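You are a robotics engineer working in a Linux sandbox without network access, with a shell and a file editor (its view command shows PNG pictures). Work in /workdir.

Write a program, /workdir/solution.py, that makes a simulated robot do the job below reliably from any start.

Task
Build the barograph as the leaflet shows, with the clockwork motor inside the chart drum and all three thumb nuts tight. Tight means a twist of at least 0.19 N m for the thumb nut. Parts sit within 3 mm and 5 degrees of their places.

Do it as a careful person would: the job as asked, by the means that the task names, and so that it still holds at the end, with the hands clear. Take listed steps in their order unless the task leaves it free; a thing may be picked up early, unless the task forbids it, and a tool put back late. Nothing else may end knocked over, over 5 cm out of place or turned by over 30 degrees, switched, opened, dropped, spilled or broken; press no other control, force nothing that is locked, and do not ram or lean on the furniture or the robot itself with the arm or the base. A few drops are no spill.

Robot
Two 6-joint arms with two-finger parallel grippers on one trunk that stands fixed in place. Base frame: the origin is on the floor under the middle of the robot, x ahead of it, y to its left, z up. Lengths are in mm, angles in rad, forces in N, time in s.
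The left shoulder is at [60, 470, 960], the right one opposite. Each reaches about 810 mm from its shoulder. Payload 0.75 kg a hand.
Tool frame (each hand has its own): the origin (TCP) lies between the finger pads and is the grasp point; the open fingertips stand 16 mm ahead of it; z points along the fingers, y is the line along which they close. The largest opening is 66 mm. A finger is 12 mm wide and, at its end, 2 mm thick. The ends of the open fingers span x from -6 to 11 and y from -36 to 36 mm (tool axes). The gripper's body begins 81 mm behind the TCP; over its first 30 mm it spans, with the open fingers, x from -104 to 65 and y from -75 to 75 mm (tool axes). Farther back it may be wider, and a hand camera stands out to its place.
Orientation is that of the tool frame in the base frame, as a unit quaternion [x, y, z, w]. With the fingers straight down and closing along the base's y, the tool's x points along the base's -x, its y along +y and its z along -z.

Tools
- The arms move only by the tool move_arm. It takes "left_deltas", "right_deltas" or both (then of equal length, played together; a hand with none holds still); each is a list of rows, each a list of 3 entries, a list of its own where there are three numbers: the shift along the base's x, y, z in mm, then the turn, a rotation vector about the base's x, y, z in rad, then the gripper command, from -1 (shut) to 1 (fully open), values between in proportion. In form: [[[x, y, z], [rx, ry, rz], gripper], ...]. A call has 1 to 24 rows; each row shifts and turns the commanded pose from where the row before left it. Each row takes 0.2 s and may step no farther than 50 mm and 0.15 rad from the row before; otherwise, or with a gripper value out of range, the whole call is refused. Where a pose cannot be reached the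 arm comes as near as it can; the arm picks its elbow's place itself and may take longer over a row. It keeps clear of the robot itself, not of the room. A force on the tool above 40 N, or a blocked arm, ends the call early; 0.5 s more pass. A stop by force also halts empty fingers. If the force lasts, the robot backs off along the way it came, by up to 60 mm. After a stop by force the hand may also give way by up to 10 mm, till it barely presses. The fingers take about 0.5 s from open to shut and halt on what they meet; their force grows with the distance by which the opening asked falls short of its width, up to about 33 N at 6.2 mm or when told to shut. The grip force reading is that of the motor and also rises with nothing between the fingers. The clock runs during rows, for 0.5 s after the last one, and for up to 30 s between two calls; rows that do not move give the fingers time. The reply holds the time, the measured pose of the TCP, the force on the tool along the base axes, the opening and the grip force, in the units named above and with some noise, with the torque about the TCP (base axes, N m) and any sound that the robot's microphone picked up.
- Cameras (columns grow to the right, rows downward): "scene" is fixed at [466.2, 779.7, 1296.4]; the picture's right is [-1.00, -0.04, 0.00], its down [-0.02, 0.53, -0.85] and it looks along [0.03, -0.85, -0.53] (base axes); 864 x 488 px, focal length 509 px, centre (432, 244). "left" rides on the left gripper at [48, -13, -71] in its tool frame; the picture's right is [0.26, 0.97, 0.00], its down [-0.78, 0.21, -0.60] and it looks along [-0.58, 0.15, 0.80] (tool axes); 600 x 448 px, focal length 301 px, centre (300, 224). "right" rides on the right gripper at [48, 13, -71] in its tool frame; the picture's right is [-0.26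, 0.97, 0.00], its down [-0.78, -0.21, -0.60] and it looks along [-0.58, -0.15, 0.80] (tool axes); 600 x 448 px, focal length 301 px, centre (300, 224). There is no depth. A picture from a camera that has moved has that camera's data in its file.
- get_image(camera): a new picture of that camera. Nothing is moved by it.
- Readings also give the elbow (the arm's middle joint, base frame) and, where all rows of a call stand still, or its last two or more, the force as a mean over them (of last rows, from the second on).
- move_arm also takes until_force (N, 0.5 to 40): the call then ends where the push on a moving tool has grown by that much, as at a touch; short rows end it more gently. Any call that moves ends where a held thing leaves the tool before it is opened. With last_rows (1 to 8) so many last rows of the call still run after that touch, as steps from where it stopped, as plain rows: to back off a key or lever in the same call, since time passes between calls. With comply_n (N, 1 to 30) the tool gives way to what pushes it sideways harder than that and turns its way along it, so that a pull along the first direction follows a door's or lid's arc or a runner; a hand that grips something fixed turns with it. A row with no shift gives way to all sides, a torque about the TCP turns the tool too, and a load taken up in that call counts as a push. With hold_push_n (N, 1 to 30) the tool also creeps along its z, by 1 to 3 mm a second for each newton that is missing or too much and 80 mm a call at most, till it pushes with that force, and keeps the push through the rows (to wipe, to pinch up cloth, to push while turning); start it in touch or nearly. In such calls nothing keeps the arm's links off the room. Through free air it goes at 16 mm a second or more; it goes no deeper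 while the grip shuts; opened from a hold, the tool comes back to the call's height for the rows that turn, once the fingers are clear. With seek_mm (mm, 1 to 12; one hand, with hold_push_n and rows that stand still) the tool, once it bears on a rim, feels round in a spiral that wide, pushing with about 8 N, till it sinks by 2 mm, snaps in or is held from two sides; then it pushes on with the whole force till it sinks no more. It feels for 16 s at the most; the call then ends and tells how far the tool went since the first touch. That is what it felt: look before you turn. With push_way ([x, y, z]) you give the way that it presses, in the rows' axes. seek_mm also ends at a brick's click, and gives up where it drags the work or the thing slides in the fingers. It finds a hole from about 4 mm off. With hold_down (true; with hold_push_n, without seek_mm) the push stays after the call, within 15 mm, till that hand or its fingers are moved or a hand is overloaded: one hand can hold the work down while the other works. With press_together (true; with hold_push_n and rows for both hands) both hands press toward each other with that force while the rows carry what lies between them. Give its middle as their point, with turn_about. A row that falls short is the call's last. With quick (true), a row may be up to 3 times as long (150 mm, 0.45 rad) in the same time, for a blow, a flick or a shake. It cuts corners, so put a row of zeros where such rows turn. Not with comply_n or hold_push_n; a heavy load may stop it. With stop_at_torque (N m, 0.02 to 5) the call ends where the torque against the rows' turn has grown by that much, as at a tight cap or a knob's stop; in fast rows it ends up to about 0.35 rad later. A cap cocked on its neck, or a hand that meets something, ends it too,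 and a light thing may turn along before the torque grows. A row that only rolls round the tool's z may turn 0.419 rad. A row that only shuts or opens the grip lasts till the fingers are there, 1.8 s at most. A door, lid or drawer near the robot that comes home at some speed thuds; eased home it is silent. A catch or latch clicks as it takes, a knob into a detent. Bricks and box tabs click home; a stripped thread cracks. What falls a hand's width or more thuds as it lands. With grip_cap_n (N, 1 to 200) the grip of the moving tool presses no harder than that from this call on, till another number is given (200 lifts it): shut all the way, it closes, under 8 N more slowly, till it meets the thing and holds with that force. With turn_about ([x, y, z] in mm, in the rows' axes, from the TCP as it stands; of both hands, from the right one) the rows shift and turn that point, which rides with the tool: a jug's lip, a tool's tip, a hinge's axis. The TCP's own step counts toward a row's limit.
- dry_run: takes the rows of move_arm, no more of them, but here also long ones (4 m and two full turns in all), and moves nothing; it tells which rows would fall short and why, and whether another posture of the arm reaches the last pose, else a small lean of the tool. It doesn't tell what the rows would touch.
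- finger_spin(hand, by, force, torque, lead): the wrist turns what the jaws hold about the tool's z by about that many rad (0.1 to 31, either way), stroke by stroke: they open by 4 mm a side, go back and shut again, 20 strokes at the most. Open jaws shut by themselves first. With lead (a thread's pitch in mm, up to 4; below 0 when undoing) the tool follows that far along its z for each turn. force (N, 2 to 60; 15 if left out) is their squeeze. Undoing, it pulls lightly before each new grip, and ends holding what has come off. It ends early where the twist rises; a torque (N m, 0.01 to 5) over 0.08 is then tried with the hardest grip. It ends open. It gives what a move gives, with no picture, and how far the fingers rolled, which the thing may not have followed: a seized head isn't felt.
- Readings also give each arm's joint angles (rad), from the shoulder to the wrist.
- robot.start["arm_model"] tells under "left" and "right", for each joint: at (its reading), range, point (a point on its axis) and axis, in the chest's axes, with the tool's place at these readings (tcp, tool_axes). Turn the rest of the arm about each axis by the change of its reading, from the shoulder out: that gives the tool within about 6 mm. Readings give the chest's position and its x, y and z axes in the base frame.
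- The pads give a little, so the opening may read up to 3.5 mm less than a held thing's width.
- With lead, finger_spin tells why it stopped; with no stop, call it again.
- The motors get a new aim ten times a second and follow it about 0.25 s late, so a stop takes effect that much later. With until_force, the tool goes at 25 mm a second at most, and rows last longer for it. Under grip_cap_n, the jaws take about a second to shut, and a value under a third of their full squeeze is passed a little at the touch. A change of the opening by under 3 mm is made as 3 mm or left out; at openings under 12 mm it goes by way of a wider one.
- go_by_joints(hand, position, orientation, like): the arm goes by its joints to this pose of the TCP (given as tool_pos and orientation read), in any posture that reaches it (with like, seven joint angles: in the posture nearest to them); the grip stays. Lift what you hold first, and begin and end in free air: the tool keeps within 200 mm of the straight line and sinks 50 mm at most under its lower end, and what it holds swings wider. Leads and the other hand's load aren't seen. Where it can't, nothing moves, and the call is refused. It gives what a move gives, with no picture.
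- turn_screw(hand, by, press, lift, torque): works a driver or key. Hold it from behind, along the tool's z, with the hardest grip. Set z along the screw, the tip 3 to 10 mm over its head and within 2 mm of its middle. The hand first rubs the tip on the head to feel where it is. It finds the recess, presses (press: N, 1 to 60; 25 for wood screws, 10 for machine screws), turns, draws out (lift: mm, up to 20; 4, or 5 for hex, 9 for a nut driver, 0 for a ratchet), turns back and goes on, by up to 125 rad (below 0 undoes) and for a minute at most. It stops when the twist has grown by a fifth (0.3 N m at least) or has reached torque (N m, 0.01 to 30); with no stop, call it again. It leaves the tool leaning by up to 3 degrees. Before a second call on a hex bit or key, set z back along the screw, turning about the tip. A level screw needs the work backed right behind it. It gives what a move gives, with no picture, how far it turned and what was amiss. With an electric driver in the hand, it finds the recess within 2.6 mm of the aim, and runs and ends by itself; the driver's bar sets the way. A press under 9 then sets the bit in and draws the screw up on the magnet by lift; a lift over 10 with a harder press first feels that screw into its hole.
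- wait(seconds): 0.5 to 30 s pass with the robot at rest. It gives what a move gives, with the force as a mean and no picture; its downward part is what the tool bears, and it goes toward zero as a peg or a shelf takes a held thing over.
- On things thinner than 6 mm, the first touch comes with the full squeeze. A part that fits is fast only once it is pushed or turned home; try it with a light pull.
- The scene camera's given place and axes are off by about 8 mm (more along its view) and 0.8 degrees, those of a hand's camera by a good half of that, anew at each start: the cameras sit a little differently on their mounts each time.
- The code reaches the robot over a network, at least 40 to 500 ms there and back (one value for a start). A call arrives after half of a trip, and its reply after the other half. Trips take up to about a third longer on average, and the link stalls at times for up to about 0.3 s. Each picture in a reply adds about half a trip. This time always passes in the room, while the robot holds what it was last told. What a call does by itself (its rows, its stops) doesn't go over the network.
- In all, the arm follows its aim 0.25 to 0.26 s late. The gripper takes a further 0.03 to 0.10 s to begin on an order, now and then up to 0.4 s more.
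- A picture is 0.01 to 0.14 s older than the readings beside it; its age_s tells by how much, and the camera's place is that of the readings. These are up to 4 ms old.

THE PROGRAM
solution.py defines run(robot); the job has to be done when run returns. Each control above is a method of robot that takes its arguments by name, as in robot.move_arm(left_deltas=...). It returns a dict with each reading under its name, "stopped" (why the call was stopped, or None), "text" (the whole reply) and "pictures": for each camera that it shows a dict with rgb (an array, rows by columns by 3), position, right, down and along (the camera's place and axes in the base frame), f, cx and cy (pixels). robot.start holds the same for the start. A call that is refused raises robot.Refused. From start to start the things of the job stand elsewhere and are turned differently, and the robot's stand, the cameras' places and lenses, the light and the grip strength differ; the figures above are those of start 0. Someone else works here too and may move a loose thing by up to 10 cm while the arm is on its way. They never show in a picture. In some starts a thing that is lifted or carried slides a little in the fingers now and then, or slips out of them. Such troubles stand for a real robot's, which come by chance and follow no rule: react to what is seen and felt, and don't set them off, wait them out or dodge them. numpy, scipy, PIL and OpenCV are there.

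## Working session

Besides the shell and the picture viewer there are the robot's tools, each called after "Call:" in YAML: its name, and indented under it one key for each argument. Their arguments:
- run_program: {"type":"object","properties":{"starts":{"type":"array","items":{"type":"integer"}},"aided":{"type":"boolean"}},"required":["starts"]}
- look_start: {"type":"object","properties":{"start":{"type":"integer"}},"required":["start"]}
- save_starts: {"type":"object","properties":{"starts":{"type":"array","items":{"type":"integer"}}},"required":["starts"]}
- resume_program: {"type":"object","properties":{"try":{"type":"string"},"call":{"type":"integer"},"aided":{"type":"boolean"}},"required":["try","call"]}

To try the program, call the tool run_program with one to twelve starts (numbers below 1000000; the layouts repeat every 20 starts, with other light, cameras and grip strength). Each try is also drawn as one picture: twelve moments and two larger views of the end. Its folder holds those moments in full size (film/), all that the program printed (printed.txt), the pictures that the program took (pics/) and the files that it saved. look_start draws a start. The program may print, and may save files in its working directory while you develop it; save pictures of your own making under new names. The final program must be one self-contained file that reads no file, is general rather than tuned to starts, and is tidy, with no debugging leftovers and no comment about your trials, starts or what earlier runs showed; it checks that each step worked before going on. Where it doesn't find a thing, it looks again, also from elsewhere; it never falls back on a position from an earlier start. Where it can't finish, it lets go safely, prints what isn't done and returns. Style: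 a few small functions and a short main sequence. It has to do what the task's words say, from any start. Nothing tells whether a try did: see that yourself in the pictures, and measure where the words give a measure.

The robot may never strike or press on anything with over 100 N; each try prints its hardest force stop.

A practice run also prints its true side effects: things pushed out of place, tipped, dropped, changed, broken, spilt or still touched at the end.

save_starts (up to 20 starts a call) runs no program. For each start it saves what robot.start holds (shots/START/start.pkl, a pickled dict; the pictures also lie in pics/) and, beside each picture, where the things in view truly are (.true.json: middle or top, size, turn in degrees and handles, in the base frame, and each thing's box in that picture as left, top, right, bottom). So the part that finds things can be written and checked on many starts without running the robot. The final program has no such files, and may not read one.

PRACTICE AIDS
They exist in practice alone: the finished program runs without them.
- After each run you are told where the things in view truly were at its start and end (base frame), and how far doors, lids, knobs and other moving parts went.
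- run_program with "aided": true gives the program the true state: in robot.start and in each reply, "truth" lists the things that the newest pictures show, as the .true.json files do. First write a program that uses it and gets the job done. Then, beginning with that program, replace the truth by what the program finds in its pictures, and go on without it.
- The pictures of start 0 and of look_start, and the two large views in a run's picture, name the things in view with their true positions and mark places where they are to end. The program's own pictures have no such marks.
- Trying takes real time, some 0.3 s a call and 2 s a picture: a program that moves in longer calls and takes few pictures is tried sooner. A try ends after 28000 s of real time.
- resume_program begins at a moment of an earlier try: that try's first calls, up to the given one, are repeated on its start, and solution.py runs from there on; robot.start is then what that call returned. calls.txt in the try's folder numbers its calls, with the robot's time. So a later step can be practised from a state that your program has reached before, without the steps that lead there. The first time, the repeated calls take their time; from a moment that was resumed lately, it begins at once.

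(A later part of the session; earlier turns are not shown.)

```bash
cd /workdir; cat runs/006_start0/out.txt | cut -c1-260 | grep -v -E "^(left_|chest|right_(el|jo|gr|fi|or|mo))" | sed 's/  */ /g; s/ None//; s/\. / /g'
```

```text
every row is in reach
still [ 334.4 -117.2 1033.4] [ 1 1 -1 -3 1 1.] [3.8 3.6 2.9] [-0.13, 0.19, 0.0] 0.9
still [ 334.4 -117.2 1033.4] [ 1 1 -1 -3 1 1.] [3.6 3.7 2.7] [-0.14, 0.2, -0.02] 1.8
still [ 334.4 -117.2 1033.4] [ 1 1 -1 -3 1 1.] [3.3 3.9 2.7] [-0.14, 0.19, 0.05] 2.7
right cmd [ 450 -250 1000.] d 409 err [-0.8 1.9 -5.8] dq [ -0 18 -12 18 19 -15.] F [9.1 6.4 1.5] w 65.9 t 4.5
right cmd [600 -90 960.] d 544 err [-1.9 -3.3 -1.9] dq [ -8 -12 24 27 -13 -27.] F [-10.8 -9.9 -1.4] w 65.9 t 6.5
every row is in reach
right hand would fall short: row 1 (row 1: the arm is stretched; short by 119.0 mm and 0.0 rad; no clear posture reaches the last pose from here)
still [599.1 -92.5 959 ] [ -8 -10 18 31 -13 -32.] [-11.4 -9.9 -2.3] [0.17, -0.12, 0.05] 7.5
still [599.1 -92.5 959 ] [ -8 -10 18 31 -13 -32.] [-11.8 -9.6 -1.1] [0.16, -0.06, 0.07] 8.3
still [599.1 -92.5 959.1] [ -8 -10 17 31 -13 -33.] [-12.1 -10.8 -1.6] [0.18, -0.09, 0.06] 9.1
still [599.1 -92.5 959.1] [ -8 -10 17 31 -13 -33.] [-11.6 -10.4 -1.3] [0.14, -0.09, 0.07] 9.9
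still [599.1 -92.5 959.1] [ -8 -10 17 31 -13 -33.] [-12.3 -9.9 -1.7] [0.17, -0.07, 0.07] 10.8
still [599.1 -92.5 959.1] [ -8 -10 17 31 -13 -33.] [-11.8 -10.6 -2 ] [0.16, -0.08, 0.05] 11.6
still [599.1 -92.5 959.1] [ -8 -10 17 31 -13 -33.] [-11.5 -10.1 -2.5] [0.14, -0.07, 0.08] 12.4
still [599.1 -92.5 959.1] [ -8 -10 17 31 -13 -33.] [-11.7 -10.8 -2.2] [0.13, -0.1, 0.05] 13.2
still10 [599.1 -92.5 959.1] [ -8 -10 17 31 -13 -33.] [-12.2 -10 -1.4] [0.12, -0.08, 0.04] 15.9
still10 [599.1 -92.5 959.1] [ -8 -10 17 31 -13 -33.] [-10.9 -11 -1.3] [0.13, -0.06, 0.07] 18.5
still10 [599.1 -92.5 959.1] [ -8 -10 17 31 -13 -33.] [-11.2 -9.3 -1.9] [0.15, -0.09, 0.09] 21.1
tiny [599.1 -92.5 959.1] [ -8 -10 17 31 -13 -33.] [-12.3 -11.1 -1.3] [0.15, -0.08, 0.07] 21.9
tiny [599.1 -92.5 959.1] [ -8 -10 17 31 -13 -33.] [-11.7 -9.8 -1.1] [0.13, -0.1, 0.06] 22.7
tiny [599.1 -92.5 959.1] [ -8 -10 17 31 -13 -33.] [-11.1 -10.5 -0.7] [0.14, -0.12, 0.04] 23.6
tiny [599.1 -92.5 959.1] [ -8 -10 17 31 -13 -33.] [-10.6 -10.4 -2 ] [0.16, -0.08, 0.09] 24.4
tiny [599.1 -92.5 959.1] [ -8 -10 17 31 -13 -33.] [-11.7 -10.2 -1.9] [0.15, -0.08, 0.08] 25.2
tiny [599.1 -92.5 959.1] [ -8 -10 17 31 -13 -33.] [-12.1 -10.6 -0.6] [0.14, -0.09, 0.04] 26.0
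tiny [599.1 -92.5 959.1] [ -8 -10 17 31 -13 -33.] [-11.7 -9.7 -1.7] [0.15, -0.1, 0.05] 26.9
tiny [599.1 -92.5 959.1] [ -8 -10 17 31 -13 -33.] [-12.1 -9.8 -1.7] [0.13, -0.1, 0.05] 27.7
dn [599.2 -92.5 957.5] [ -7 -8 20 20 -17 -19.] [-5.6 -4.4 1.7] [-0.13, 0.24, -0.06] 29.5
dn [600.1 -91.4 956.9] [ -8 -6 22 19 -29 -16.] [3.3 2.8 4 ] [-0.14, 0.19, -0.1] 31.3
dn [599.8 -90.7 955.5] [ -6 -5 27 12 -35 -9.] [3.4 3.3 4.2] [-0.1, 0.2, -0.09] 33.1
dn [599.5 -91.1 951.6] [ -6 -2 33 7 -41 -3.] [-0.7 0.2 1.8] [-0.11, 0.13, -0.07] 34.9
dn [599.6 -91.1 949 ] [ -6 1 37 4 -47 1.] [4 1.4 3.8] [-0.09, 0.23, -0.09] 36.8
dn [599.8 -91.1 944.7] [ -6 6 43 -2 -57 8.] [ 1.3 -0.1 4.1] [-0.11, 0.17, -0.12] 38.6
dn [600 -90.8 943.3] [ -6 7 47 -5 -65 12.] [3.2 1.6 4.5] [-0.12, 0.19, -0.11] 40.5
dn [599.7 -90.3 939.9] [ -5 11 52 -11 -73 20.] [2.5 2.5 4.1] [-0.11, 0.22, -0.11] 42.3
dn [599.7 -90.3 937.2] [ -5 15 53 -13 -74 20.] [1.7 1.2 4.2] [-0.1, 0.23, -0.13] 44.1
dn [599.2 -90.8 934.9] [ -5 15 61 -19 -81 29.] [2.8 2.8 3.3] [-0.15, 0.2, -0.1] 45.9
dn [599.3 -91 930.6] [ -6 20 66 -22 -89 33.] [-0.8 -0.8 2.6] [-0.14, 0.17, -0.12] 47.7
dn [599.6 -90.8 927.4] [ -5 24 70 -30 -98 42.] [2.6 3.9 3.9] [-0.14, 0.2, -0.11] 49.5
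dn [599.4 -90.9 924.8] [ -5 26 75 -35 -105 48.] [1.1 1.5 3.5] [-0.15, 0.18, -0.1] 51.4
dn [599.3 -90.8 921.4] [ -5 30 80 -41 -113 55.] [2.8 2 3.1] [-0.13, 0.21, -0.09] 53.2
up [599.1 -90.6 921.3] [ -5 30 81 -42 -114 54.] [-1.6 -2 0.7] [0.07, -0.15, 0.03] 55.1
up [598.7 -91.2 920.6] [ -5 30 80 -37 -109 50.] [-1.2 -1.3 0 ] [0.13, -0.18, 0.13] 57.0
up [597.8 -91.8 919.7] [ -5 30 80 -34 -101 47.] [-8 -5.6 -0.8] [0.11, -0.19, 0.11] 58.9
up [596.9 -92.4 918.4] [ -5 30 81 -28 -97 40.] [-7 -5.7 -1.9] [0.12, -0.16, 0.08] 60.7
up [597.1 -92.4 920.1] [ -5 29 76 -21 -90 33.] [-4 -2.8 -1.7] [0.05, -0.13, 0.06] 62.5
up [596.7 -92.9 919.5] [ -6 31 71 -15 -80 24.] [-5 -4.4 -3.3] [0.15, -0.17, 0.07] 64.4
up [596.4 -93.1 920.5] [ -5 29 69 -13 -74 22.] [-5.9 -5.4 -3 ] [0.18, -0.2, 0.05] 66.3
up [596.9 -92.8 922 ] [ -6 31 61 -6 -66 14.] [-3.9 -3.8 -3.5] [0.11, -0.17, 0.07] 68.1
up [597.4 -92.6 924.6] [ -6 30 54 -1 -59 8.] [-5.7 -5.1 -4.5] [0.14, -0.18, 0.09] 69.9
up [596.6 -93 924.1] [ -5 29 54 -2 -52 9.] [-4 -4 -4.1] [0.06, -0.15, 0.1] 71.7
up [597.1 -92.5 926 ] [ -5 31 43 7 -42 -3.] [-4.2 -3.9 -4.5] [0.16, -0.17, 0.06] 73.5
up [597 -92.5 927.7] [ -5 30 38 10 -33 -6.] [-2.3 -1.5 -5.5] [0.16, -0.16, 0.1] 75.4
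up [597.5 -92 930.4] [ -4 30 29 13 -24 -9.] [-3.4 -2.7 -5.1] [0.14, -0.17, 0.08] 77.2
up [597.9 -91.7 932.1] [ -5 31 21 21 -17 -19.] [-2.5 -2.9 -5.2] [0.13, -0.18, 0.09] 79.0
x+ [597.9 -91.7 932.1] [ -5 31 21 21 -17 -19.] [-3.8 -2.7 -5.1] [0.11, -0.2, 0.06] 80.4
x+ [598.7 -90.9 934.5] [ -5 30 15 24 -17 -22.] [-4.1 -3.2 -3.9] [0.11, -0.17, 0.1] 81.8
x+ [598.9 -90.8 935.6] [ -5 29 15 23 -17 -21.] [-4.8 -3.6 -4.8] [0.12, -0.16, 0.11] 83.2
x+ [600.1 -89.8 939.2] [ -5 30 4 26 -12 -26.] [-5.2 -4.6 -4.8] [0.13, -0.22, 0.06] 84.7
x+ [600.1 -89.8 939.3] [ -5 29 4 26 -12 -26.] [-5.7 -5.5 -3.3] [0.1, -0.19, 0.09] 86.1
x+ [601.5 -88.4 943.6] [ -5 31 -12 28 -3 -29.] [-7.6 -6 -3.7] [0.08, -0.21, 0.08] 87.5
x+ [602.1 -87.9 946.1] [ -4 29 -14 26 -6 -27.] [-8.1 -7 -3.6] [0.1, -0.18, 0.06] 89.0
x+ [603.4 -87.1 949.4] [ -6 29 -23 33 -4 -37.] [-9.7 -8.4 -2.8] [0.14, -0.23, 0.1] 90.4
x+ [604 -86.8 951.3] [ -5 30 -29 32 1 -36.] [-10.7 -7.9 -2.6] [0.11, -0.19, 0.07] 91.9
x+ [604.5 -86.5 952.8] [ -6 31 -36 35 6 -39.] [-11.6 -8.6 -2.5] [0.11, -0.2, 0.1] 93.3
x- [604.8 -87.1 953.6] [ -7 30 -37 37 8 -42.] [-9.1 -7.5 -1.6] [0.01, -0.06, 0.03] 94.7
x- [605 -87.2 952.9] [ -7 31 -36 35 6 -39.] [6.8 5.8 2.6] [-0.12, 0.22, -0.1] 96.1
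x- [605 -87.2 952.7] [ -7 31 -36 36 5 -41.] [7.8 6.4 3.1] [-0.09, 0.19, -0.09] 97.5
x- [603.9 -88.2 950.1] [ -7 29 -26 35 3 -39.] [8.2 6.6 2.5] [-0.14, 0.19, -0.12] 99.0
x- [603.1 -88.6 947.4] [ -6 30 -21 28 1 -32.] [9 8.1 1.7] [-0.14, 0.21, -0.09] 100.4
x- [603.1 -88.6 947.4] [ -6 30 -21 28 1 -32.] [9.9 8.9 1.2] [-0.17, 0.22, -0.08] 101.8
x- [602.4 -89.5 944.3] [ -7 30 -11 29 -5 -31.] [10.4 7.6 0.8] [-0.16, 0.23, -0.13] 103.3
x- [601.9 -90 942.9] [ -7 30 -8 27 -5 -29.] [10.9 9.6 0.8] [-0.13, 0.2, -0.1] 104.7
x- [600.8 -90.7 939.6] [ -7 29 3 28 -12 -30.] [12.2 9.6 0.4] [-0.13, 0.24, -0.09] 106.1
x- [599.8 -91.3 936.3] [ -6 31 10 23 -13 -24.] [12.8 11.2 -0.1] [-0.14, 0.24, -0.09] 107.5
dnF [599.5 -91.4 931.9] [ -7 30 28 12 -37 -11.] [11.2 9.7 -0.2] [-0.15, 0.19, -0.1] 109.1
dnF [598.6 -91.9 925.7] [ -6 30 53 -8 -66 14.] [8.8 7.2 0.9] [-0.14, 0.2, -0.07] 110.8
dnF [598.7 -92.1 922.8] [ -6 30 68 -25 -87 35.] [6 4.7 1.8] [-0.13, 0.17, -0.07] 112.5
dnF [599.6 -90.8 922.4] [ -5 30 77 -39 -110 52.] [3.6 2.3 4.2] [-0.1, 0.18, -0.11] 114.1
still [599.5 -91.3 921.6] [ -6 29 80 -40 -113 54.] [4.2 2.7 3.3] [-0.13, 0.23, -0.09] 114.9
still [599.5 -91.3 921.6] [ -6 29 80 -40 -113 54.] [3.4 2 3.3] [-0.11, 0.23, -0.1] 115.8
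upF [597.4 -92.6 919.3] [ -6 30 78 -25 -94 36.] [-8.1 -6.4 -2.5] [0.12, -0.22, 0.08] stopped in row 5 (right hand): the force on the tool changed by as much as was asked; the commanded pose now lies on the row's line, as far along as the tool got 117.5
upF [597.3 -92.6 922.2] [ -6 30 64 -10 -73 18.] [-6.2 -5.2 -1.9] [0.12, -0.19, 0.07] 119.2
upF [597.5 -92.1 926.9] [ -5 30 44 5 -46 -1.] [-5.3 -3.6 -4.2] [0.12, -0.16, 0.07] 120.8
upF [596.9 -92.8 928.9] [ -5 30 32 16 -23 -13.] [-0.9 -2.9 -5.6] [0.12, -0.2, 0.05] 122.4
comply [596.9 -92.8 928.9] [ -5 30 32 16 -23 -13.] [ 0.2 0.5 -4.7] [0.1, -0.12, 0.05] 124.0
comply [596.9 -92.8 928.9] [ -5 30 32 16 -23 -13.] [ 0.3 0.4 -5 ] [0.13, -0.14, 0.03] 125.6
still [596.9 -92.8 928.9] [ -5 30 32 16 -23 -13.] [ 0.7 -0.2 -4.9] [0.09, -0.11, 0.04] 126.5
still [596.9 -92.8 929 ] [ -5 30 32 16 -23 -13.] [ 0.4 0.2 -4.5] [0.04, -0.11, 0.06] 127.3
gbj [598.2 -92.9 933.7] [-1 31 16 -4 -3 3.] [-4.2 -4.3 -2.7] [0.17, -0.07, 0.08] 128.2
still [598.3 -93 933.8] [-2 31 15 -3 -3 2.] [-2.1 -2.5 -1.7] [0.14, -0.04, 0.05] 129.0
still [598.3 -93 933.8] [-2 31 15 -3 -3 2.] [-1.3 -2.4 -3.2] [0.17, -0.05, 0.03] 129.8
right cmd [ 470 -100 850.] d 426 err [ -1.2 -4.6 -24 ] dq [-2 48 -9 12 8 -3.] F [ 7.6 8.4 -5.4] w 0.0 t 131.4
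right cmd [ 470 -100 768.] d 428 err [-3.2 -2 -4.8] dq [ 3 5 6 12 3 1.] F [-2.3 -3.4 3.8] w 0.0 t 132.6
push [ 480.2 -103.3 762.4] [ 155 79 628 -1299 -308 1503.] [-7.3 -6.4 4.2] [-0.13, -0.19, -0.08] 134.2
push [ 490.6 -100.5 759.6] [ 137 103 585 -1254 -332 1437.] [-13.5 -6.3 7.3] [-0.14, -0.1, -0.18] 135.9
push [501.1 -96.1 759.9] [ 123 122 535 -1172 -350 1328.] [-15.2 -6.1 8 ] [-0.16, -0.07, -0.11] 137.5
push [516.8 -95.2 760.1] [ 100 148 478 -1087 -362 1222.] [-16.2 -6.8 9.1] [-0.14, -0.06, -0.1] 139.1
push [532.4 -95.9 760.2] [ 77 173 420 -976 -372 1091.] [-14.9 -6.6 9.5] [-0.17, -0.03, -0.12] 140.7
still [532.5 -96.1 760.2] [ 76 173 420 -977 -371 1094.] [-15.4 -6.8 10.3] [-0.21, -0.03, -0.11] 141.5
still [532.5 -96.1 760.2] [ 76 173 420 -977 -371 1094.] [-16.6 -7.7 8 ] [-0.17, -0.02, -0.1] 142.4
more [536.7 -96.9 760.1] [ 70 179 406 -960 -371 1072.] [-16.7 -7.1 11 ] [-0.22, -0.06, -0.16] 143.4
more [541.5 -97.1 760.3] [ 63 187 388 -926 -373 1032.] [-14.8 -6.5 9.3] [-0.27, -0.02, -0.18] 144.4
more [545.5 -97.8 760.2] [ 57 193 374 -898 -376 998.] [-15.4 -7.2 8.6] [-0.23, -0.04, -0.15] 145.5
more [549.5 -96.9 760.2] [ 53 202 356 -876 -376 971.] [-15.4 -7.7 9.8] [-0.24, 0.0, -0.15] 146.5
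back [ 508 -105 791.4] [ 104 46 537 -880 -335 1017.] [ 7.4 6.2 -7.6] [0.14, 0.06, 0.21] 148.3
```

```bash
cd /workdir; ls; ls dev runs; cat dev/kin.py; cat dev/arm0.py; cat dev/fit0.py
```

```text
dev
pics
runs
shots
solution.py
start0
dev:
arm0.py
ba.py
base0.py
eng0.py
fit0.py
kcal.py
kin.py
mont.py
t.py
tracks.py
zoom.py

runs:
002_start1
003_start0
004_start0
005_start0
005_start12
005_start3
006_start0
import numpy as np, cv2, pickle
from scipy.spatial.transform import Rotation as Rot

def unit(v):
    v = np.asarray(v, float); return v / np.linalg.norm(v)
def rv(v): return Rot.from_rotvec(v).as_matrix()
def logR(R): return Rot.from_matrix(R).as_rotvec()
def Rz(a): return rv([0,0,a])
def Ry(a): return rv([0,a,0])

def tool_R(az, tilt, roll=0.0):
    az, tilt, roll = np.radians([az, tilt, roll])
    return Rz(az) @ Ry(np.pi - tilt) @ Rz(roll)

L1, L2, L3, BEND = 305.9, 300.0, 199.7, 0.1974
def shoulder(side): return np.array([60, 470 if side == 'left' else -470, 960.])
def fk(side, q, full=False):
    s = -1 if side == 'left' else 1
    R0 = Rz(s * q[0]); e = shoulder(side) + R0 @ Ry(q[1] + BEND) @ [0, 0, L1]
    R2 = R0 @ Ry(q[1] + q[2]); w = e + R2[:, 2] * L2
    R3 = R2 @ Rz(s * q[3]); R4 = R3 @ Ry(q[4]); R = R4 @ Rz(s * q[5])
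    p = w + R[:, 2] * L3
    if full:
        ax = np.array([[0, 0, s], R0[:, 1], R0[:, 1], s * R2[:, 2], R3[:, 1], s * R[:, 2]], float)
        pts = np.array([shoulder(side), shoulder(side), e, w, w, w])
        return p, R, np.vstack([np.cross(ax, p - pts).T, ax.T])
    return p, R
def ik(side, p, R):
    s = -1 if side == 'left' else 1
    w = np.asarray(p) - R[:, 2] * L3 - shoulder(side); d = np.linalg.norm(w)
    c = (d * d - L1 * L1 - L2 * L2) / (2 * L1 * L2)
    b = np.arccos(np.clip(c, -1, 1)); az = np.arctan2(w[1], w[0])
    up = np.arctan2(np.hypot(w[0], w[1]), w[2]) - np.arctan2(L2 * np.sin(b), L1 + L2 * np.cos(b))
    M = (Rz(az) @ Ry(up + b)).T @ R
    return np.array([s * az, up - BEND, b + BEND, s * np.arctan2(M[1, 2], M[0, 2]), np.arccos(M[2, 2]), s * np.arctan2(M[2, 1], -M[2, 0])]), d
def q6(rep, side): return np.delete(np.array(rep[side + '_joint angles']), 2)
def pose(rep, side): return np.array(rep[side + '_tool_pos'], float), Rot.from_quat(rep[side + '_orientation']).as_matrix()
np.set_printoptions(precision=2,suppress=True,linewidth=200)
LOG=[]
class Arm:
    def __init__(s, robot, side):
        s.r, s.side = robot, side
        s.take(robot.start); s.p, s.R = s.mp.copy(), s.mR.copy(); s.g = 1.0
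    def take(s, rep):
        s.rep = rep
        s.mp, s.mR = pose(rep, s.side)
        s.F = np.array(rep[s.side + '_wrist_force']); s.w = rep[s.side + '_grip_width']; s.q=q6(rep,s.side)
    def go(s, p, R=None, g=None, step=40, rstep=0.12, still=0, quiet=False, **kw):
        R = s.R if R is None else R
        if g is not None: s.g = g
        q, dd = ik(s.side, p, R)
        if dd > 603: print('UNREACHABLE', p, dd); return None
        d = np.array(p, float) - s.p; w = logR(R @ s.R.T)
        n = int(max(1, np.ceil(np.linalg.norm(d) / step), np.ceil(np.linalg.norm(w) / rstep)))
        rows = [[list(d / n), list(w / n), s.g]] * n + [[[0,0,0],[0,0,0],s.g]]*still
        while rows:
            rep = s.r.move_arm(**{s.side + '_deltas': rows[:24]}, **kw); rows = rows[24:]
        s.p, s.R = np.array(p, float), R
        s.take(rep)
        LOG.append(dict(kind='move',side=s.side,p=s.p.copy(),R=s.R.copy(),rep={k:v for k,v in rep.items() if k!='pictures'}))
        if not quiet: print(s.side, 'cmd', s.p, 'd %.0f'%dd, 'err', s.mp - s.p, 'dq', 1000*(ik(s.side,s.mp,s.mR)[0]-q).round(3), 'F', s.F, 'w', s.w, rep['stopped'], 't', rep['t'])
        return rep
    def snap(s, cam=None, tag=''):
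        cam = cam or s.side
        rep = s.r.get_image(camera=cam); pic = rep['pictures'][cam]
        LOG.append(dict(kind='pic',cam=cam,tag=tag,pic=pic,truth=rep.get('truth'),side=s.side,rep={k:v for k,v in s.rep.items() if k!='pictures'}))
        return pic
def dump(): pickle.dump(LOG, open('log.pkl','wb'))
import sys; sys.path.insert(0,'/workdir/dev')
from kin import *
from scipy.optimize import least_squares
from scipy.ndimage import map_coordinates, gaussian_filter
np.set_printoptions(precision=2,suppress=True,linewidth=200)
F,CX,CY=301.,299.5,223.5
def campose(pic):
    R=np.array([pic['right'],pic['down'],pic['along']]).T
    return np.array(pic['position'],float), Rot.from_matrix(R).as_matrix()
def proj(c,R,P):
    X=(np.asarray(P,float)-c)@R
    return np.stack([CX+F*X[...,0]/X[...,2],CY+F*X[...,1]/X[...,2]],-1)
def flip(uv): return np.array([599,447])-np.asarray(uv,float)
def pics(run): return [e for e in pickle.load(open(run+'/log.pkl','rb')) if e['kind']=='pic']
```

```bash
cd /workdir; cat dev/eng0.py; cat dev/mont.py dev/zoom.py
```

```text
from fit0 import *
import time
Z=np.array([0,0,1.])
def line(a,b,step=6):
    a,b=np.array(a,float),np.array(b,float); n=max(2,int(np.linalg.norm(b-a)/step))
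    t=(np.arange(n)[:,None]+.5)/n
    return np.hstack([a+t*(b-a),np.tile(unit(b-a),(n,1))])
def linen(a,b,n):
    a,b=np.array(a,float),np.array(b,float); t=(np.arange(n)[:,None]+.5)/n
    return np.hstack([a+t*(b-a),np.tile(unit(b-a),(n,1))])
def ring(x,y,z,r,eye,part=0,n=24):
    a=np.arctan2(eye[1]-y,eye[0]-x)+((np.arange(n)+.5)/n-.5)*(2*np.pi if part==0 else np.pi*.9)+(np.pi if part<0 else 0)
    return np.c_[x+r*np.cos(a),y+r*np.sin(a),z+0*a,-np.sin(a),np.cos(a),0*a]
def sides(x,y,z0,z1,r,eye,n=10):
    a=np.arctan2(eye[1]-y,eye[0]-x); b=np.arccos(min(1,r/np.hypot(eye[0]-x,eye[1]-y)))
    return np.vstack([linen([x+r*np.cos(c),y+r*np.sin(c),z0],[x+r*np.cos(c),y+r*np.sin(c),z1],n) for c in (a-b,a+b)])
class View:
    def __init__(s,rgb,mask=None):
        s.rgb=rgb; im=cv2.GaussianBlur(np.log(rgb.astype('f4')+20),(0,0),.9)
        m=im.mean(2,keepdims=True); im=m+2.0*(im-m)
        s.gx=cv2.Sobel(im,-1,1,0,scale=1/8); s.gy=cv2.Sobel(im,-1,0,1,scale=1/8)
        s.mask=np.ones(rgb.shape[:2],'f4') if mask is None else mask.astype('f4')
        E=np.array([np.linalg.norm(s.gx*np.cos(a)+s.gy*np.sin(a),axis=2) for a in np.arange(8)*np.pi/8])
        E=np.maximum(E-1.5*np.roll(E,4,0),0); s.E=(E**2/(E**2+.06**2)*s.mask).astype('f4'); s.maps={}
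    def level(s,k):
        if k not in s.maps:
            o=[]
            for e in s.E:
                b=cv2.GaussianBlur(e,(0,0),k)*np.sqrt(k); o.append((b-cv2.GaussianBlur(b,(0,0),3*k))*s.mask)
            s.maps[k]=np.array(o)
        return s.maps[k]
def project(S,R,t):
    """samples in object frame, pose(s) of the object in the camera frame"""
    X=S[:,:3]@np.swapaxes(R,-1,-2)+t[...,None,:]; T=S[:,3:6]@np.swapaxes(R,-1,-2)
    z=np.maximum(X[...,2:],5); uv=X[...,:2]/z; d=T[...,:2]-uv*T[...,2:]
    n=d[...,::-1]*[1,-1]; n/=np.linalg.norm(n,axis=-1,keepdims=True)+1e-9
    return uv*F+[CX,CY],n
def score(v,S,R,t,k):
    uv,n=project(S,R,t); b=np.rint(np.arctan2(n[...,1],n[...,0])*8/np.pi).astype(int)%8
    u=np.rint(uv).astype(int); ok=(u[...,0]>=0)&(u[...,0]<600)&(u[...,1]>=0)&(u[...,1]<448)
    return (v.level(k)[b,u[...,1].clip(0,447),u[...,0].clip(0,599)]*ok).sum(-1)
def moved(R,t,B,x):
    w=x@B; dR=Rot.from_rotvec(w[...,3:]).as_matrix()
    return dR@R,dR@t+w[...,:3]
def search(v,S,R,t,B,levels=(8,8,4,4,2,2,1),n=1500):
    rng=np.random.default_rng(0); X=rng.normal(size=(3*n,len(B)))
    for k in levels:
        sc=score(v,S,*moved(R,t,B,X),k)-.3*(X**2).sum(1); best=X[np.argsort(-sc)[:40]]
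        X=np.vstack([best,best[rng.integers(40,size=n)]+rng.multivariate_normal(np.zeros(len(B)),np.cov(best.T)*.4+1e-5*np.eye(len(B)),n)*rng.uniform(.2,1,(n,1))])
    return best[0]
def measure(v,uv,n,r):
    o=np.arange(-r,r+.01,.5); tg=n[:,::-1]*[1,-1]; g=0
    for a in(-1.5,0,1.5):
        p=(uv[:,None]+o[None,:,None]*n[:,None]+a*tg[:,None]).astype('f4')
        gx,gy=[cv2.remap(m,p[...,0],p[...,1],cv2.INTER_LINEAR) for m in(v.gx,v.gy)]
        g=g+(gx*n[:,None,:1]+gy*n[:,None,1:])/3
    g=np.linalg.norm(g,axis=2)*cv2.remap(v.mask,p[...,0],p[...,1],cv2.INTER_NEAREST)
    a,b,c=g[:,:-2],g[:,1:-1],g[:,2:]
    s=b**2/(b**2+.05**2)*((b>a)&(b>=c)&(a>0)&(c>0)); off=o[1:-1]+.25*(a-c)/np.minimum(a-2*b+c,-1e-6)
    i=np.argmax(s*np.exp(-.5*(o[1:-1]/(.7*r))**2),1); k=np.arange(len(uv))
    return np.where(s[k,i]>0,off[k,i],0),s[k,i]
def refine(v,model,R,t,B,x,rs=(4,3,2,2,2)):
    for r in rs:
        Rc,tc=moved(R,t,B,x); S=model(-Rc.T@tc); uv,n=project(S,Rc,tc); off,w=measure(v,uv,n,r)
        J=((project(S,*moved(R,t,B,x+1e-3*np.eye(len(B))))[0]-uv)*n).sum(-1).T/1e-3; dx=0*x
        for _ in range(6):
            W=w/(1+((off-J@dx)/(.3*r))**2)**2; H=J.T@(J*W[:,None])+np.eye(len(B)); dx=np.linalg.solve(H,J.T@(W*off)-x)
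        x=x+dx
    return x,W,H,(uv+off[:,None]*n,n)
G=dict(pw=152,pd=70,zp=768,uA=-35,vA=20,zA=884,zB=851,uD=-105,vD=4,rD=36,hD=2,zD=818,rd=4,uw=131,vw=48,zw=778,rw=17,rwi=13,up=108,vp=-48,rp=9,zq=798,rr=3,sw=144,sd=62,rs=3,rc=11,ww=160,wd=78,zb=741)
def plinth(eye,g=G):
    # frame: base axes, origin on the floor under the plinth's middle
    pw,pd,zp=g['pw'],g['pd'],g['zp']; o=[]
    for s in(-1,1): o+=[linen([s*pd,-pw,zp],[s*pd,pw,zp],40),linen([-pd,s*pw,zp],[pd,s*pw,zp],20)]
    for k,z0,z in((0,zp+3,g['zA']-16),(1,zp+10,g['zB']-16),(2,zp+3,g['zA']-16)):
        y=-g['uA']-60*k; o+=[sides(g['vA'],y,z0,z,g['rr'],eye,14),ring(g['vA'],y,z+16,2,eye,-1,n=3)]
    o+=[ring(g['vD'],-g['uD'],zp+g['hD'],g['rD'],eye,n=30),sides(g['vD'],-g['uD'],zp+4,g['zD']-3,g['rd'],eye,7)]
    o+=[ring(g['vw'],-g['uw'],g['zw'],g['rw'],eye,-1,10),ring(g['vw'],-g['uw'],g['zw'],g['rwi'],eye,n=16),ring(g['vw'],-g['uw'],zp,g['rw'],eye,1,10)]
    o+=[sides(g['vp'],-g['up'],zp+2,g['zq']-2,g['rp'],eye,5),ring(g['vp'],-g['up'],zp,g['rp'],eye,1,6)]
    o+=[ring(a*g['sd'],b*g['sw'],zp+.5,g['rs'],eye,n=6) for a,b in((-1,-1),(-1,1),(1,1))]
    return np.vstack(o)
def draw(v,S,R,t,W=None,s=1):
    im=cv2.resize(v.rgb[...,::-1],None,fx=s,fy=s,interpolation=cv2.INTER_CUBIC); uv,n=project(S,R,t)
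    for i,p in enumerate(uv):
        if np.abs(p).max()<2000: cv2.circle(im,tuple(np.rint(((p+.5)*s-.5)*8).astype(int).tolist()),8,(0,255,0) if W is None or W[i]>.3 else (0,0,255),-1,cv2.LINE_AA,3)
    return im[::-1,::-1].copy()
def finger_mask(P,cam):
    A=np.array([cv2.GaussianBlur(e['pic']['rgb'],(0,0),1) for e in P if e['cam']==cam and e['rep'][cam+'_grip_width']>60]).astype('f4')
    m=(np.median(A[...,0],0)<75)&(np.percentile(A[...,0],90,axis=0)<100)
    m=cv2.morphologyEx(m.astype('u1'),cv2.MORPH_OPEN,np.ones((5,5)))
    return 1-cv2.dilate(m,np.ones((9,9)))
def twist(axis,point):  # rotation about an axis through a point
    return np.r_[np.cross(point,axis),axis]
def mont(ims,cols,out='/tmp/m.png'):
    ims=list(ims); h=max(i.shape[0] for i in ims); w=max(i.shape[1] for i in ims)
    ims=[np.pad(i,((0,h-i.shape[0]),(0,w-i.shape[1]),(0,0))) for i in ims]
    while len(ims)%cols: ims.append(ims[0]*0)
    cv2.imwrite(out,np.vstack([np.hstack(ims[i:i+cols]) for i in range(0,len(ims),cols)]))
import sys,cv2,numpy as np
# usage: mont.py out cols scale rot files...
out,cols,sc,rot=sys.argv[1],int(sys.argv[2]),float(sys.argv[3]),int(sys.argv[4])
ims=[]
for f in sys.argv[5:]:
    im=cv2.imread(f)
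    if rot: im=im[::-1,::-1].copy()
    im=cv2.resize(im,None,fx=sc,fy=sc,interpolation=cv2.INTER_CUBIC if sc>1 else cv2.INTER_AREA)
    cv2.putText(im,f.split('/')[-1][:-4],(4,14),0,0.5,(0,255,255),1)
    ims.append(im)
h=max(i.shape[0] for i in ims); w=max(i.shape[1] for i in ims)
ims=[np.pad(i,((0,h-i.shape[0]),(0,w-i.shape[1]),(0,0))) for i in ims]
while len(ims)%cols: ims.append(ims[0]*0)
cv2.imwrite(out,np.vstack([np.hstack(ims[i:i+cols]) for i in range(0,len(ims),cols)]))
import sys,cv2,numpy as np
def zoom(im,x0,y0,x1,y1,s,grid=20):
    c=cv2.resize(im[y0:y1,x0:x1],None,fx=s,fy=s,interpolation=cv2.INTER_CUBIC)
    for x in range((x0//grid+1)*grid,x1,grid):
        X=int((x-x0+.5)*s); cv2.line(c,(X,0),(X,8),(0,255,255),1); cv2.putText(c,str(x),(X-12,20),0,0.35,(0,255,255),1)
        for y in range((y0//grid+1)*grid,y1,grid): cv2.circle(c,(X,int((y-y0+.5)*s)),1,(255,255,0),-1)
    for y in range((y0//grid+1)*grid,y1,grid):
        Y=int((y-y0+.5)*s); cv2.line(c,(0,Y),(8,Y),(0,255,255),1); cv2.putText(c,str(y),(10,Y+4),0,0.35,(0,255,255),1)
    return c
if __name__=='__main__':
    im=cv2.imread(sys.argv[2])[::-1,::-1].copy()
    cv2.imwrite(sys.argv[1],zoom(im,*map(int,sys.argv[3:8])))
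```

View /workdir/start0/pics/000_scene.png

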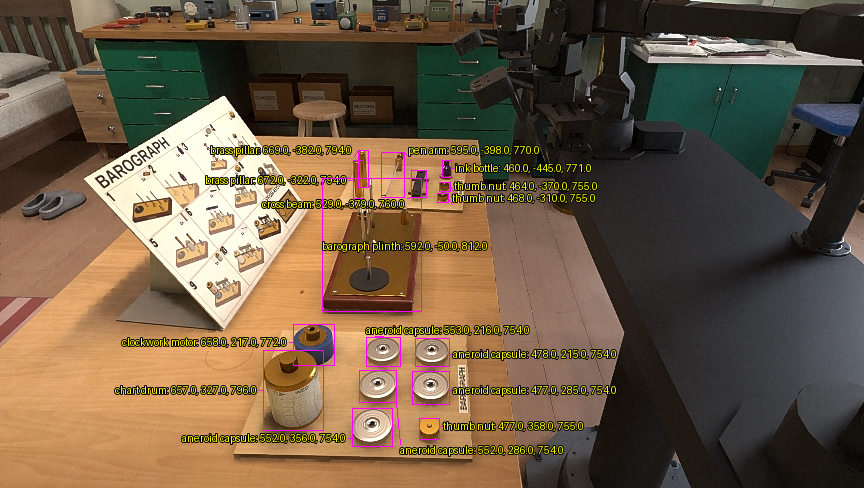

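```bash
cd /workdir; cat > dev/t.py <<'E'
import json,pickle,glob,numpy as np
s=pickle.load(open('shots/0/start.pkl','rb'))
print(s['arm_model']['right'])
print(glob.glob('shots/0/pics/*'))
t=json.load(open(glob.glob('shots/0/pics/*scene*.true.json')[0]))
print(json.dumps(t)[:1500])
E
python3 dev/t.py; cat runs/006_start0/printed.txt | tail -20; cat solution.py | tail -40
```

```text
{'at': [0.91071, 0.31625, 0.0, 1.23308, -0.00175, 1.60692, 0.90914], 'range': [[-3.05433, 3.05433], [-1.81514, 1.22173], [0.0, 0.0], [0.03491, 3.10669], [-3.05433, 3.05433], [-1.8326, 2.19911], [-3.05433, 3.05433]], 'point': [[60.0, -470.0, -48.0], [60.0, -470.0, 0.0], [60.0, -470.0, 0.0], [151.9, -351.6, 266.6], [274.6, -193.6, 270.9], [335.9, -114.7, 273.0], [335.1, -116.0, 168.3]], 'axis': [[0.0, 0.0, 1.0], [-0.7899, 0.6132, 0.0], [0.0, 0.0, 0.0], [-0.7899, 0.6132, 0.0], [0.6131, 0.7897, 0.0214], [-0.7899, 0.6133, -0.0017], [-0.0077, -0.0127, -0.9999]], 'slides': [False, False, False, False, False, False, False], 'tcp': [334.4, -117.2, 73.3], 'tool_axes': [[-1.0, -0.0006, 0.007], [-0.0007, 0.9999, -0.0127], [-0.0069, -0.0127, -0.9999]]}
['shots/0/pics/000_scene.png', 'shots/0/pics/000_left.json', 'shots/0/pics/000_left.png', 'shots/0/pics/000_scene.json', 'shots/0/pics/000_scene.true.json', 'shots/0/pics/000_right.true.json', 'shots/0/pics/000_right.png', 'shots/0/pics/000_left.true.json', 'shots/0/pics/000_right.json']
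{"time_s": 0.0, "things": [{"name": "aneroid capsule", "centre": [478.0, 215.0, 754.0], "size": [52.0, 52.0, 12.0], "yaw": -89.0, "tilt": 0, "foot_top_z": [748.0, 760.0], "box": [415, 338, 449, 366]}, {"name": "aneroid capsule", "centre": [477.0, 285.0, 754.0], "size": [52.0, 52.0, 12.0], "yaw": -89.0, "tilt": 0, "foot_top_z": [748.0, 760.0], "box": [412, 371, 449, 404]}, {"name": "aneroid capsule", "centre": [553.0, 216.0, 754.0], "size": [52.0, 52.0, 12.0], "yaw": -89.0, "tilt": 0, "foot_top_z": [748.0, 760.0], "box": [366, 337, 400, 366]}, {"name": "aneroid capsule", "centre": [552.0, 286.0, 754.0], "size": [52.0, 52.0, 12.0], "yaw": -89.0, "tilt": 0, "foot_top_z": [748.0, 760.0], "box": [359, 370, 396, 402]}, {"name": "aneroid capsule", "centre": [552.0, 356.0, 754.0], "size": [52.0, 52.0, 12.0], "yaw": -89.0, "tilt": 0, "foot_top_z": [748.0, 760.0], "box": [352, 408, 392, 446]}, {"name": "brass pillar", "centre": [672.0, -322.0, 794.0], "size": [18.0, 18.0, 92.0], "yaw": -93.0, "tilt": 0, "foot_top_z": [748.0, 840.0], "box": [353, 160, 363, 198]}, {"name": "brass pillar", "centre": [669.0, -382.0, 794.0], "size": [18.0, 18.0, 92.0], "yaw": -93.0, "tilt": 0, "foot_top_z": [748.0, 840.0], "box": [358, 150, 368, 187]}, {"name": "cross beam", "centre": [529.0, -379.0, 760.0], "size": [144.0, 22.0, 8.0], "yaw": -93.0, "tilt": 0, "foot_top_z": [756.0, 764.0], "box": [411, 170, 426, 197]}, {"name": "clockwork motor", "centre": [658.0, 217.0, 772.0], "size": [58.0, 58.0, 48.0], 
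        rep = s.r.get_image(camera=cam); pic = rep['pictures'][cam]
        LOG.append(dict(kind='pic',cam=cam,tag=tag,pic=pic,truth=rep.get('truth'),side=s.side,rep={k:v for k,v in s.rep.items() if k!='pictures'}))
        return pic
def dump(): pickle.dump(LOG, open('log.pkl','wb'))
import sys
def run(robot):
    sys.stdout=open('out.txt','w')
    R = Arm(robot, 'right'); z=[[0,0,0],[0,0,0],1]
    def show(tag,rep):
        R.take(rep); print(tag,R.mp,(1000*(ik('right',R.mp,R.mR)[0]-q0)).round(),R.F,rep['right_moment'],rep['stopped'],rep['t'])
    q0=ik('right',R.mp,R.mR)[0]
    print(robot.dry_run(right_deltas=[z])['text'])
    for k in range(3): show('still',robot.move_arm(right_deltas=[z]))
    R.go([450,-250,1000], tool_R(20, 30)); R.go([600,-90,960], tool_R(20,45)); q0=ik('right',R.p,R.R)[0]
    print(robot.dry_run(right_deltas=[z])['text'])
    print(robot.dry_run(right_deltas=[[[200,0,0],[0,0,0],1]])['text'])
    for k in range(8): show('still',robot.move_arm(right_deltas=[z]))
    for k in range(3): show('still10',robot.move_arm(right_deltas=[z]*10))
    for k in range(8): show('tiny',robot.move_arm(right_deltas=[[[0,0,.01*(-1)**k],[0,0,0],1]]))
    for k in range(14): show('dn',robot.move_arm(right_deltas=[[[0,0,-.5],[0,0,0],1]]*6))
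    for k in range(14): show('up',robot.move_arm(right_deltas=[[[0,0,.5],[0,0,0],1]]*6))
    for k in range(10): show('x+',robot.move_arm(right_deltas=[[[.2,.15,0],[0,0,0],1]]*4))
    for k in range(10): show('x-',robot.move_arm(right_deltas=[[[-.2,-.15,0],[0,0,0],1]]*4))
    for k in range(4): show('dnF',robot.move_arm(right_deltas=[[[0,0,-2],[0,0,0],1]]*5,until_force=6))
    for k in range(2): show('still',robot.move_arm(right_deltas=[z]))
    for k in range(4): show('upF',robot.move_arm(right_deltas=[[[0,0,2],[0,0,0],1]]*5,until_force=6))
    for k in range(2): show('comply',robot.move_arm(right_deltas=[z]*5,comply_n=5))
    for k in range(2): show('still',robot.move_arm(right_deltas=[z]))
    rep=robot.go_by_joints(hand='right',position=[600,-90,960],orientation=Rot.from_matrix(tool_R(20,45)).as_quat().tolist()); show('gbj',rep)
    for k in range(2): show('still',robot.move_arm(right_deltas=[z]))
    # is the plinth fixed? lean on its front edge with closed fingers
    R.p=np.array([600,-90,960.]); R.go([470,-100,850],tool_R(20,45),g=-1); R.go([470,-100,768],tool_R(20,45))
    for k in range(5):
        rep=robot.move_arm(right_deltas=[[[3,0,0],[0,0,0],-1]]*5,until_force=15); show('push',rep)
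        if rep['stopped']: print(rep['text']); break
    for k in range(2): show('still',robot.move_arm(right_deltas=[[[0,0,0],[0,0,0],-1]]))
    for k in range(4): show('more',robot.move_arm(right_deltas=[[[2,0,0],[0,0,0],-1]]*2))
    R.snap('scene')
    show('back',robot.move_arm(right_deltas=[[[-10,0,10],[0,0,0],-1]]*5))
    sys.stdout.close(); sys.stdout=sys.__stdout__
```

```bash
cd /workdir; cat > dev/t.py <<'E'
import json,pickle,glob,numpy as np
np.set_printoptions(precision=0,suppress=True,linewidth=220)
for s in range(20):
    T={}
    for f in glob.glob(f'shots/{s}/pics/*.true.json'):
        for t in json.load(open(f))['things']: T[(t['name'],tuple(t['centre']))]=t
    p=[t for t in T.values() if 'plinth' in t['name']][0]; c=np.array(p['centre'][:2])
    o=f"{s:2d} P{c} "
    for n in ['motor','drum','beam','pen','bottle']:
        for t in T.values():
            if n in t['name']: o+=f"{n}{np.array(t['centre'][:2])-c}{t['yaw']:.0f} "
    caps=np.array([t['centre'][:2] for t in T.values() if 'caps' in t['name']])
    o+=f" capminy {caps[:,1].min()-c[1]:.0f} n={len(T)}"
    print(o)
    if s==0: print(set(t['name'] for t in T.values()))
E
python3 dev/t.py; python3 dev/mont.py /tmp/m.png 3 0.6 0 shots/{1,2,4,5,7,8,9,11,14}/pics/000_scene.png
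```

```text
 0 P[592. -50.] motor[ 66. 267.]-89 drum[ 65. 377.]-89 beam[ -63. -329.]-93 pen[   3. -348.]-93 bottle[-132. -395.]-93  capminy 265 n=16
{'aneroid capsule', 'ink bottle', 'brass pillar', 'pen arm', 'barograph plinth', 'thumb nut', 'clockwork motor', 'cross beam', 'chart drum'}
 1 P[592.   0.] motor[ 64. 262.]-94 drum[ 72. 372.]-94 beam[ -76. -326.]-99 pen[ -12. -352.]-99 bottle[-151. -384.]-99  capminy 270 n=16Traceback (most recent call last):
  File "/workdir/dev/t.py", line 7, in <module>
    p=[t for t in T.values() if 'plinth' in t['name']][0]; c=np.array(p['centre'][:2])
      ~~~~~~~~~~~~~~~~~~~~~~~~~~~~~~~~~~~~~~~~~~~~~~~~^^^
IndexError: list index out of range
```

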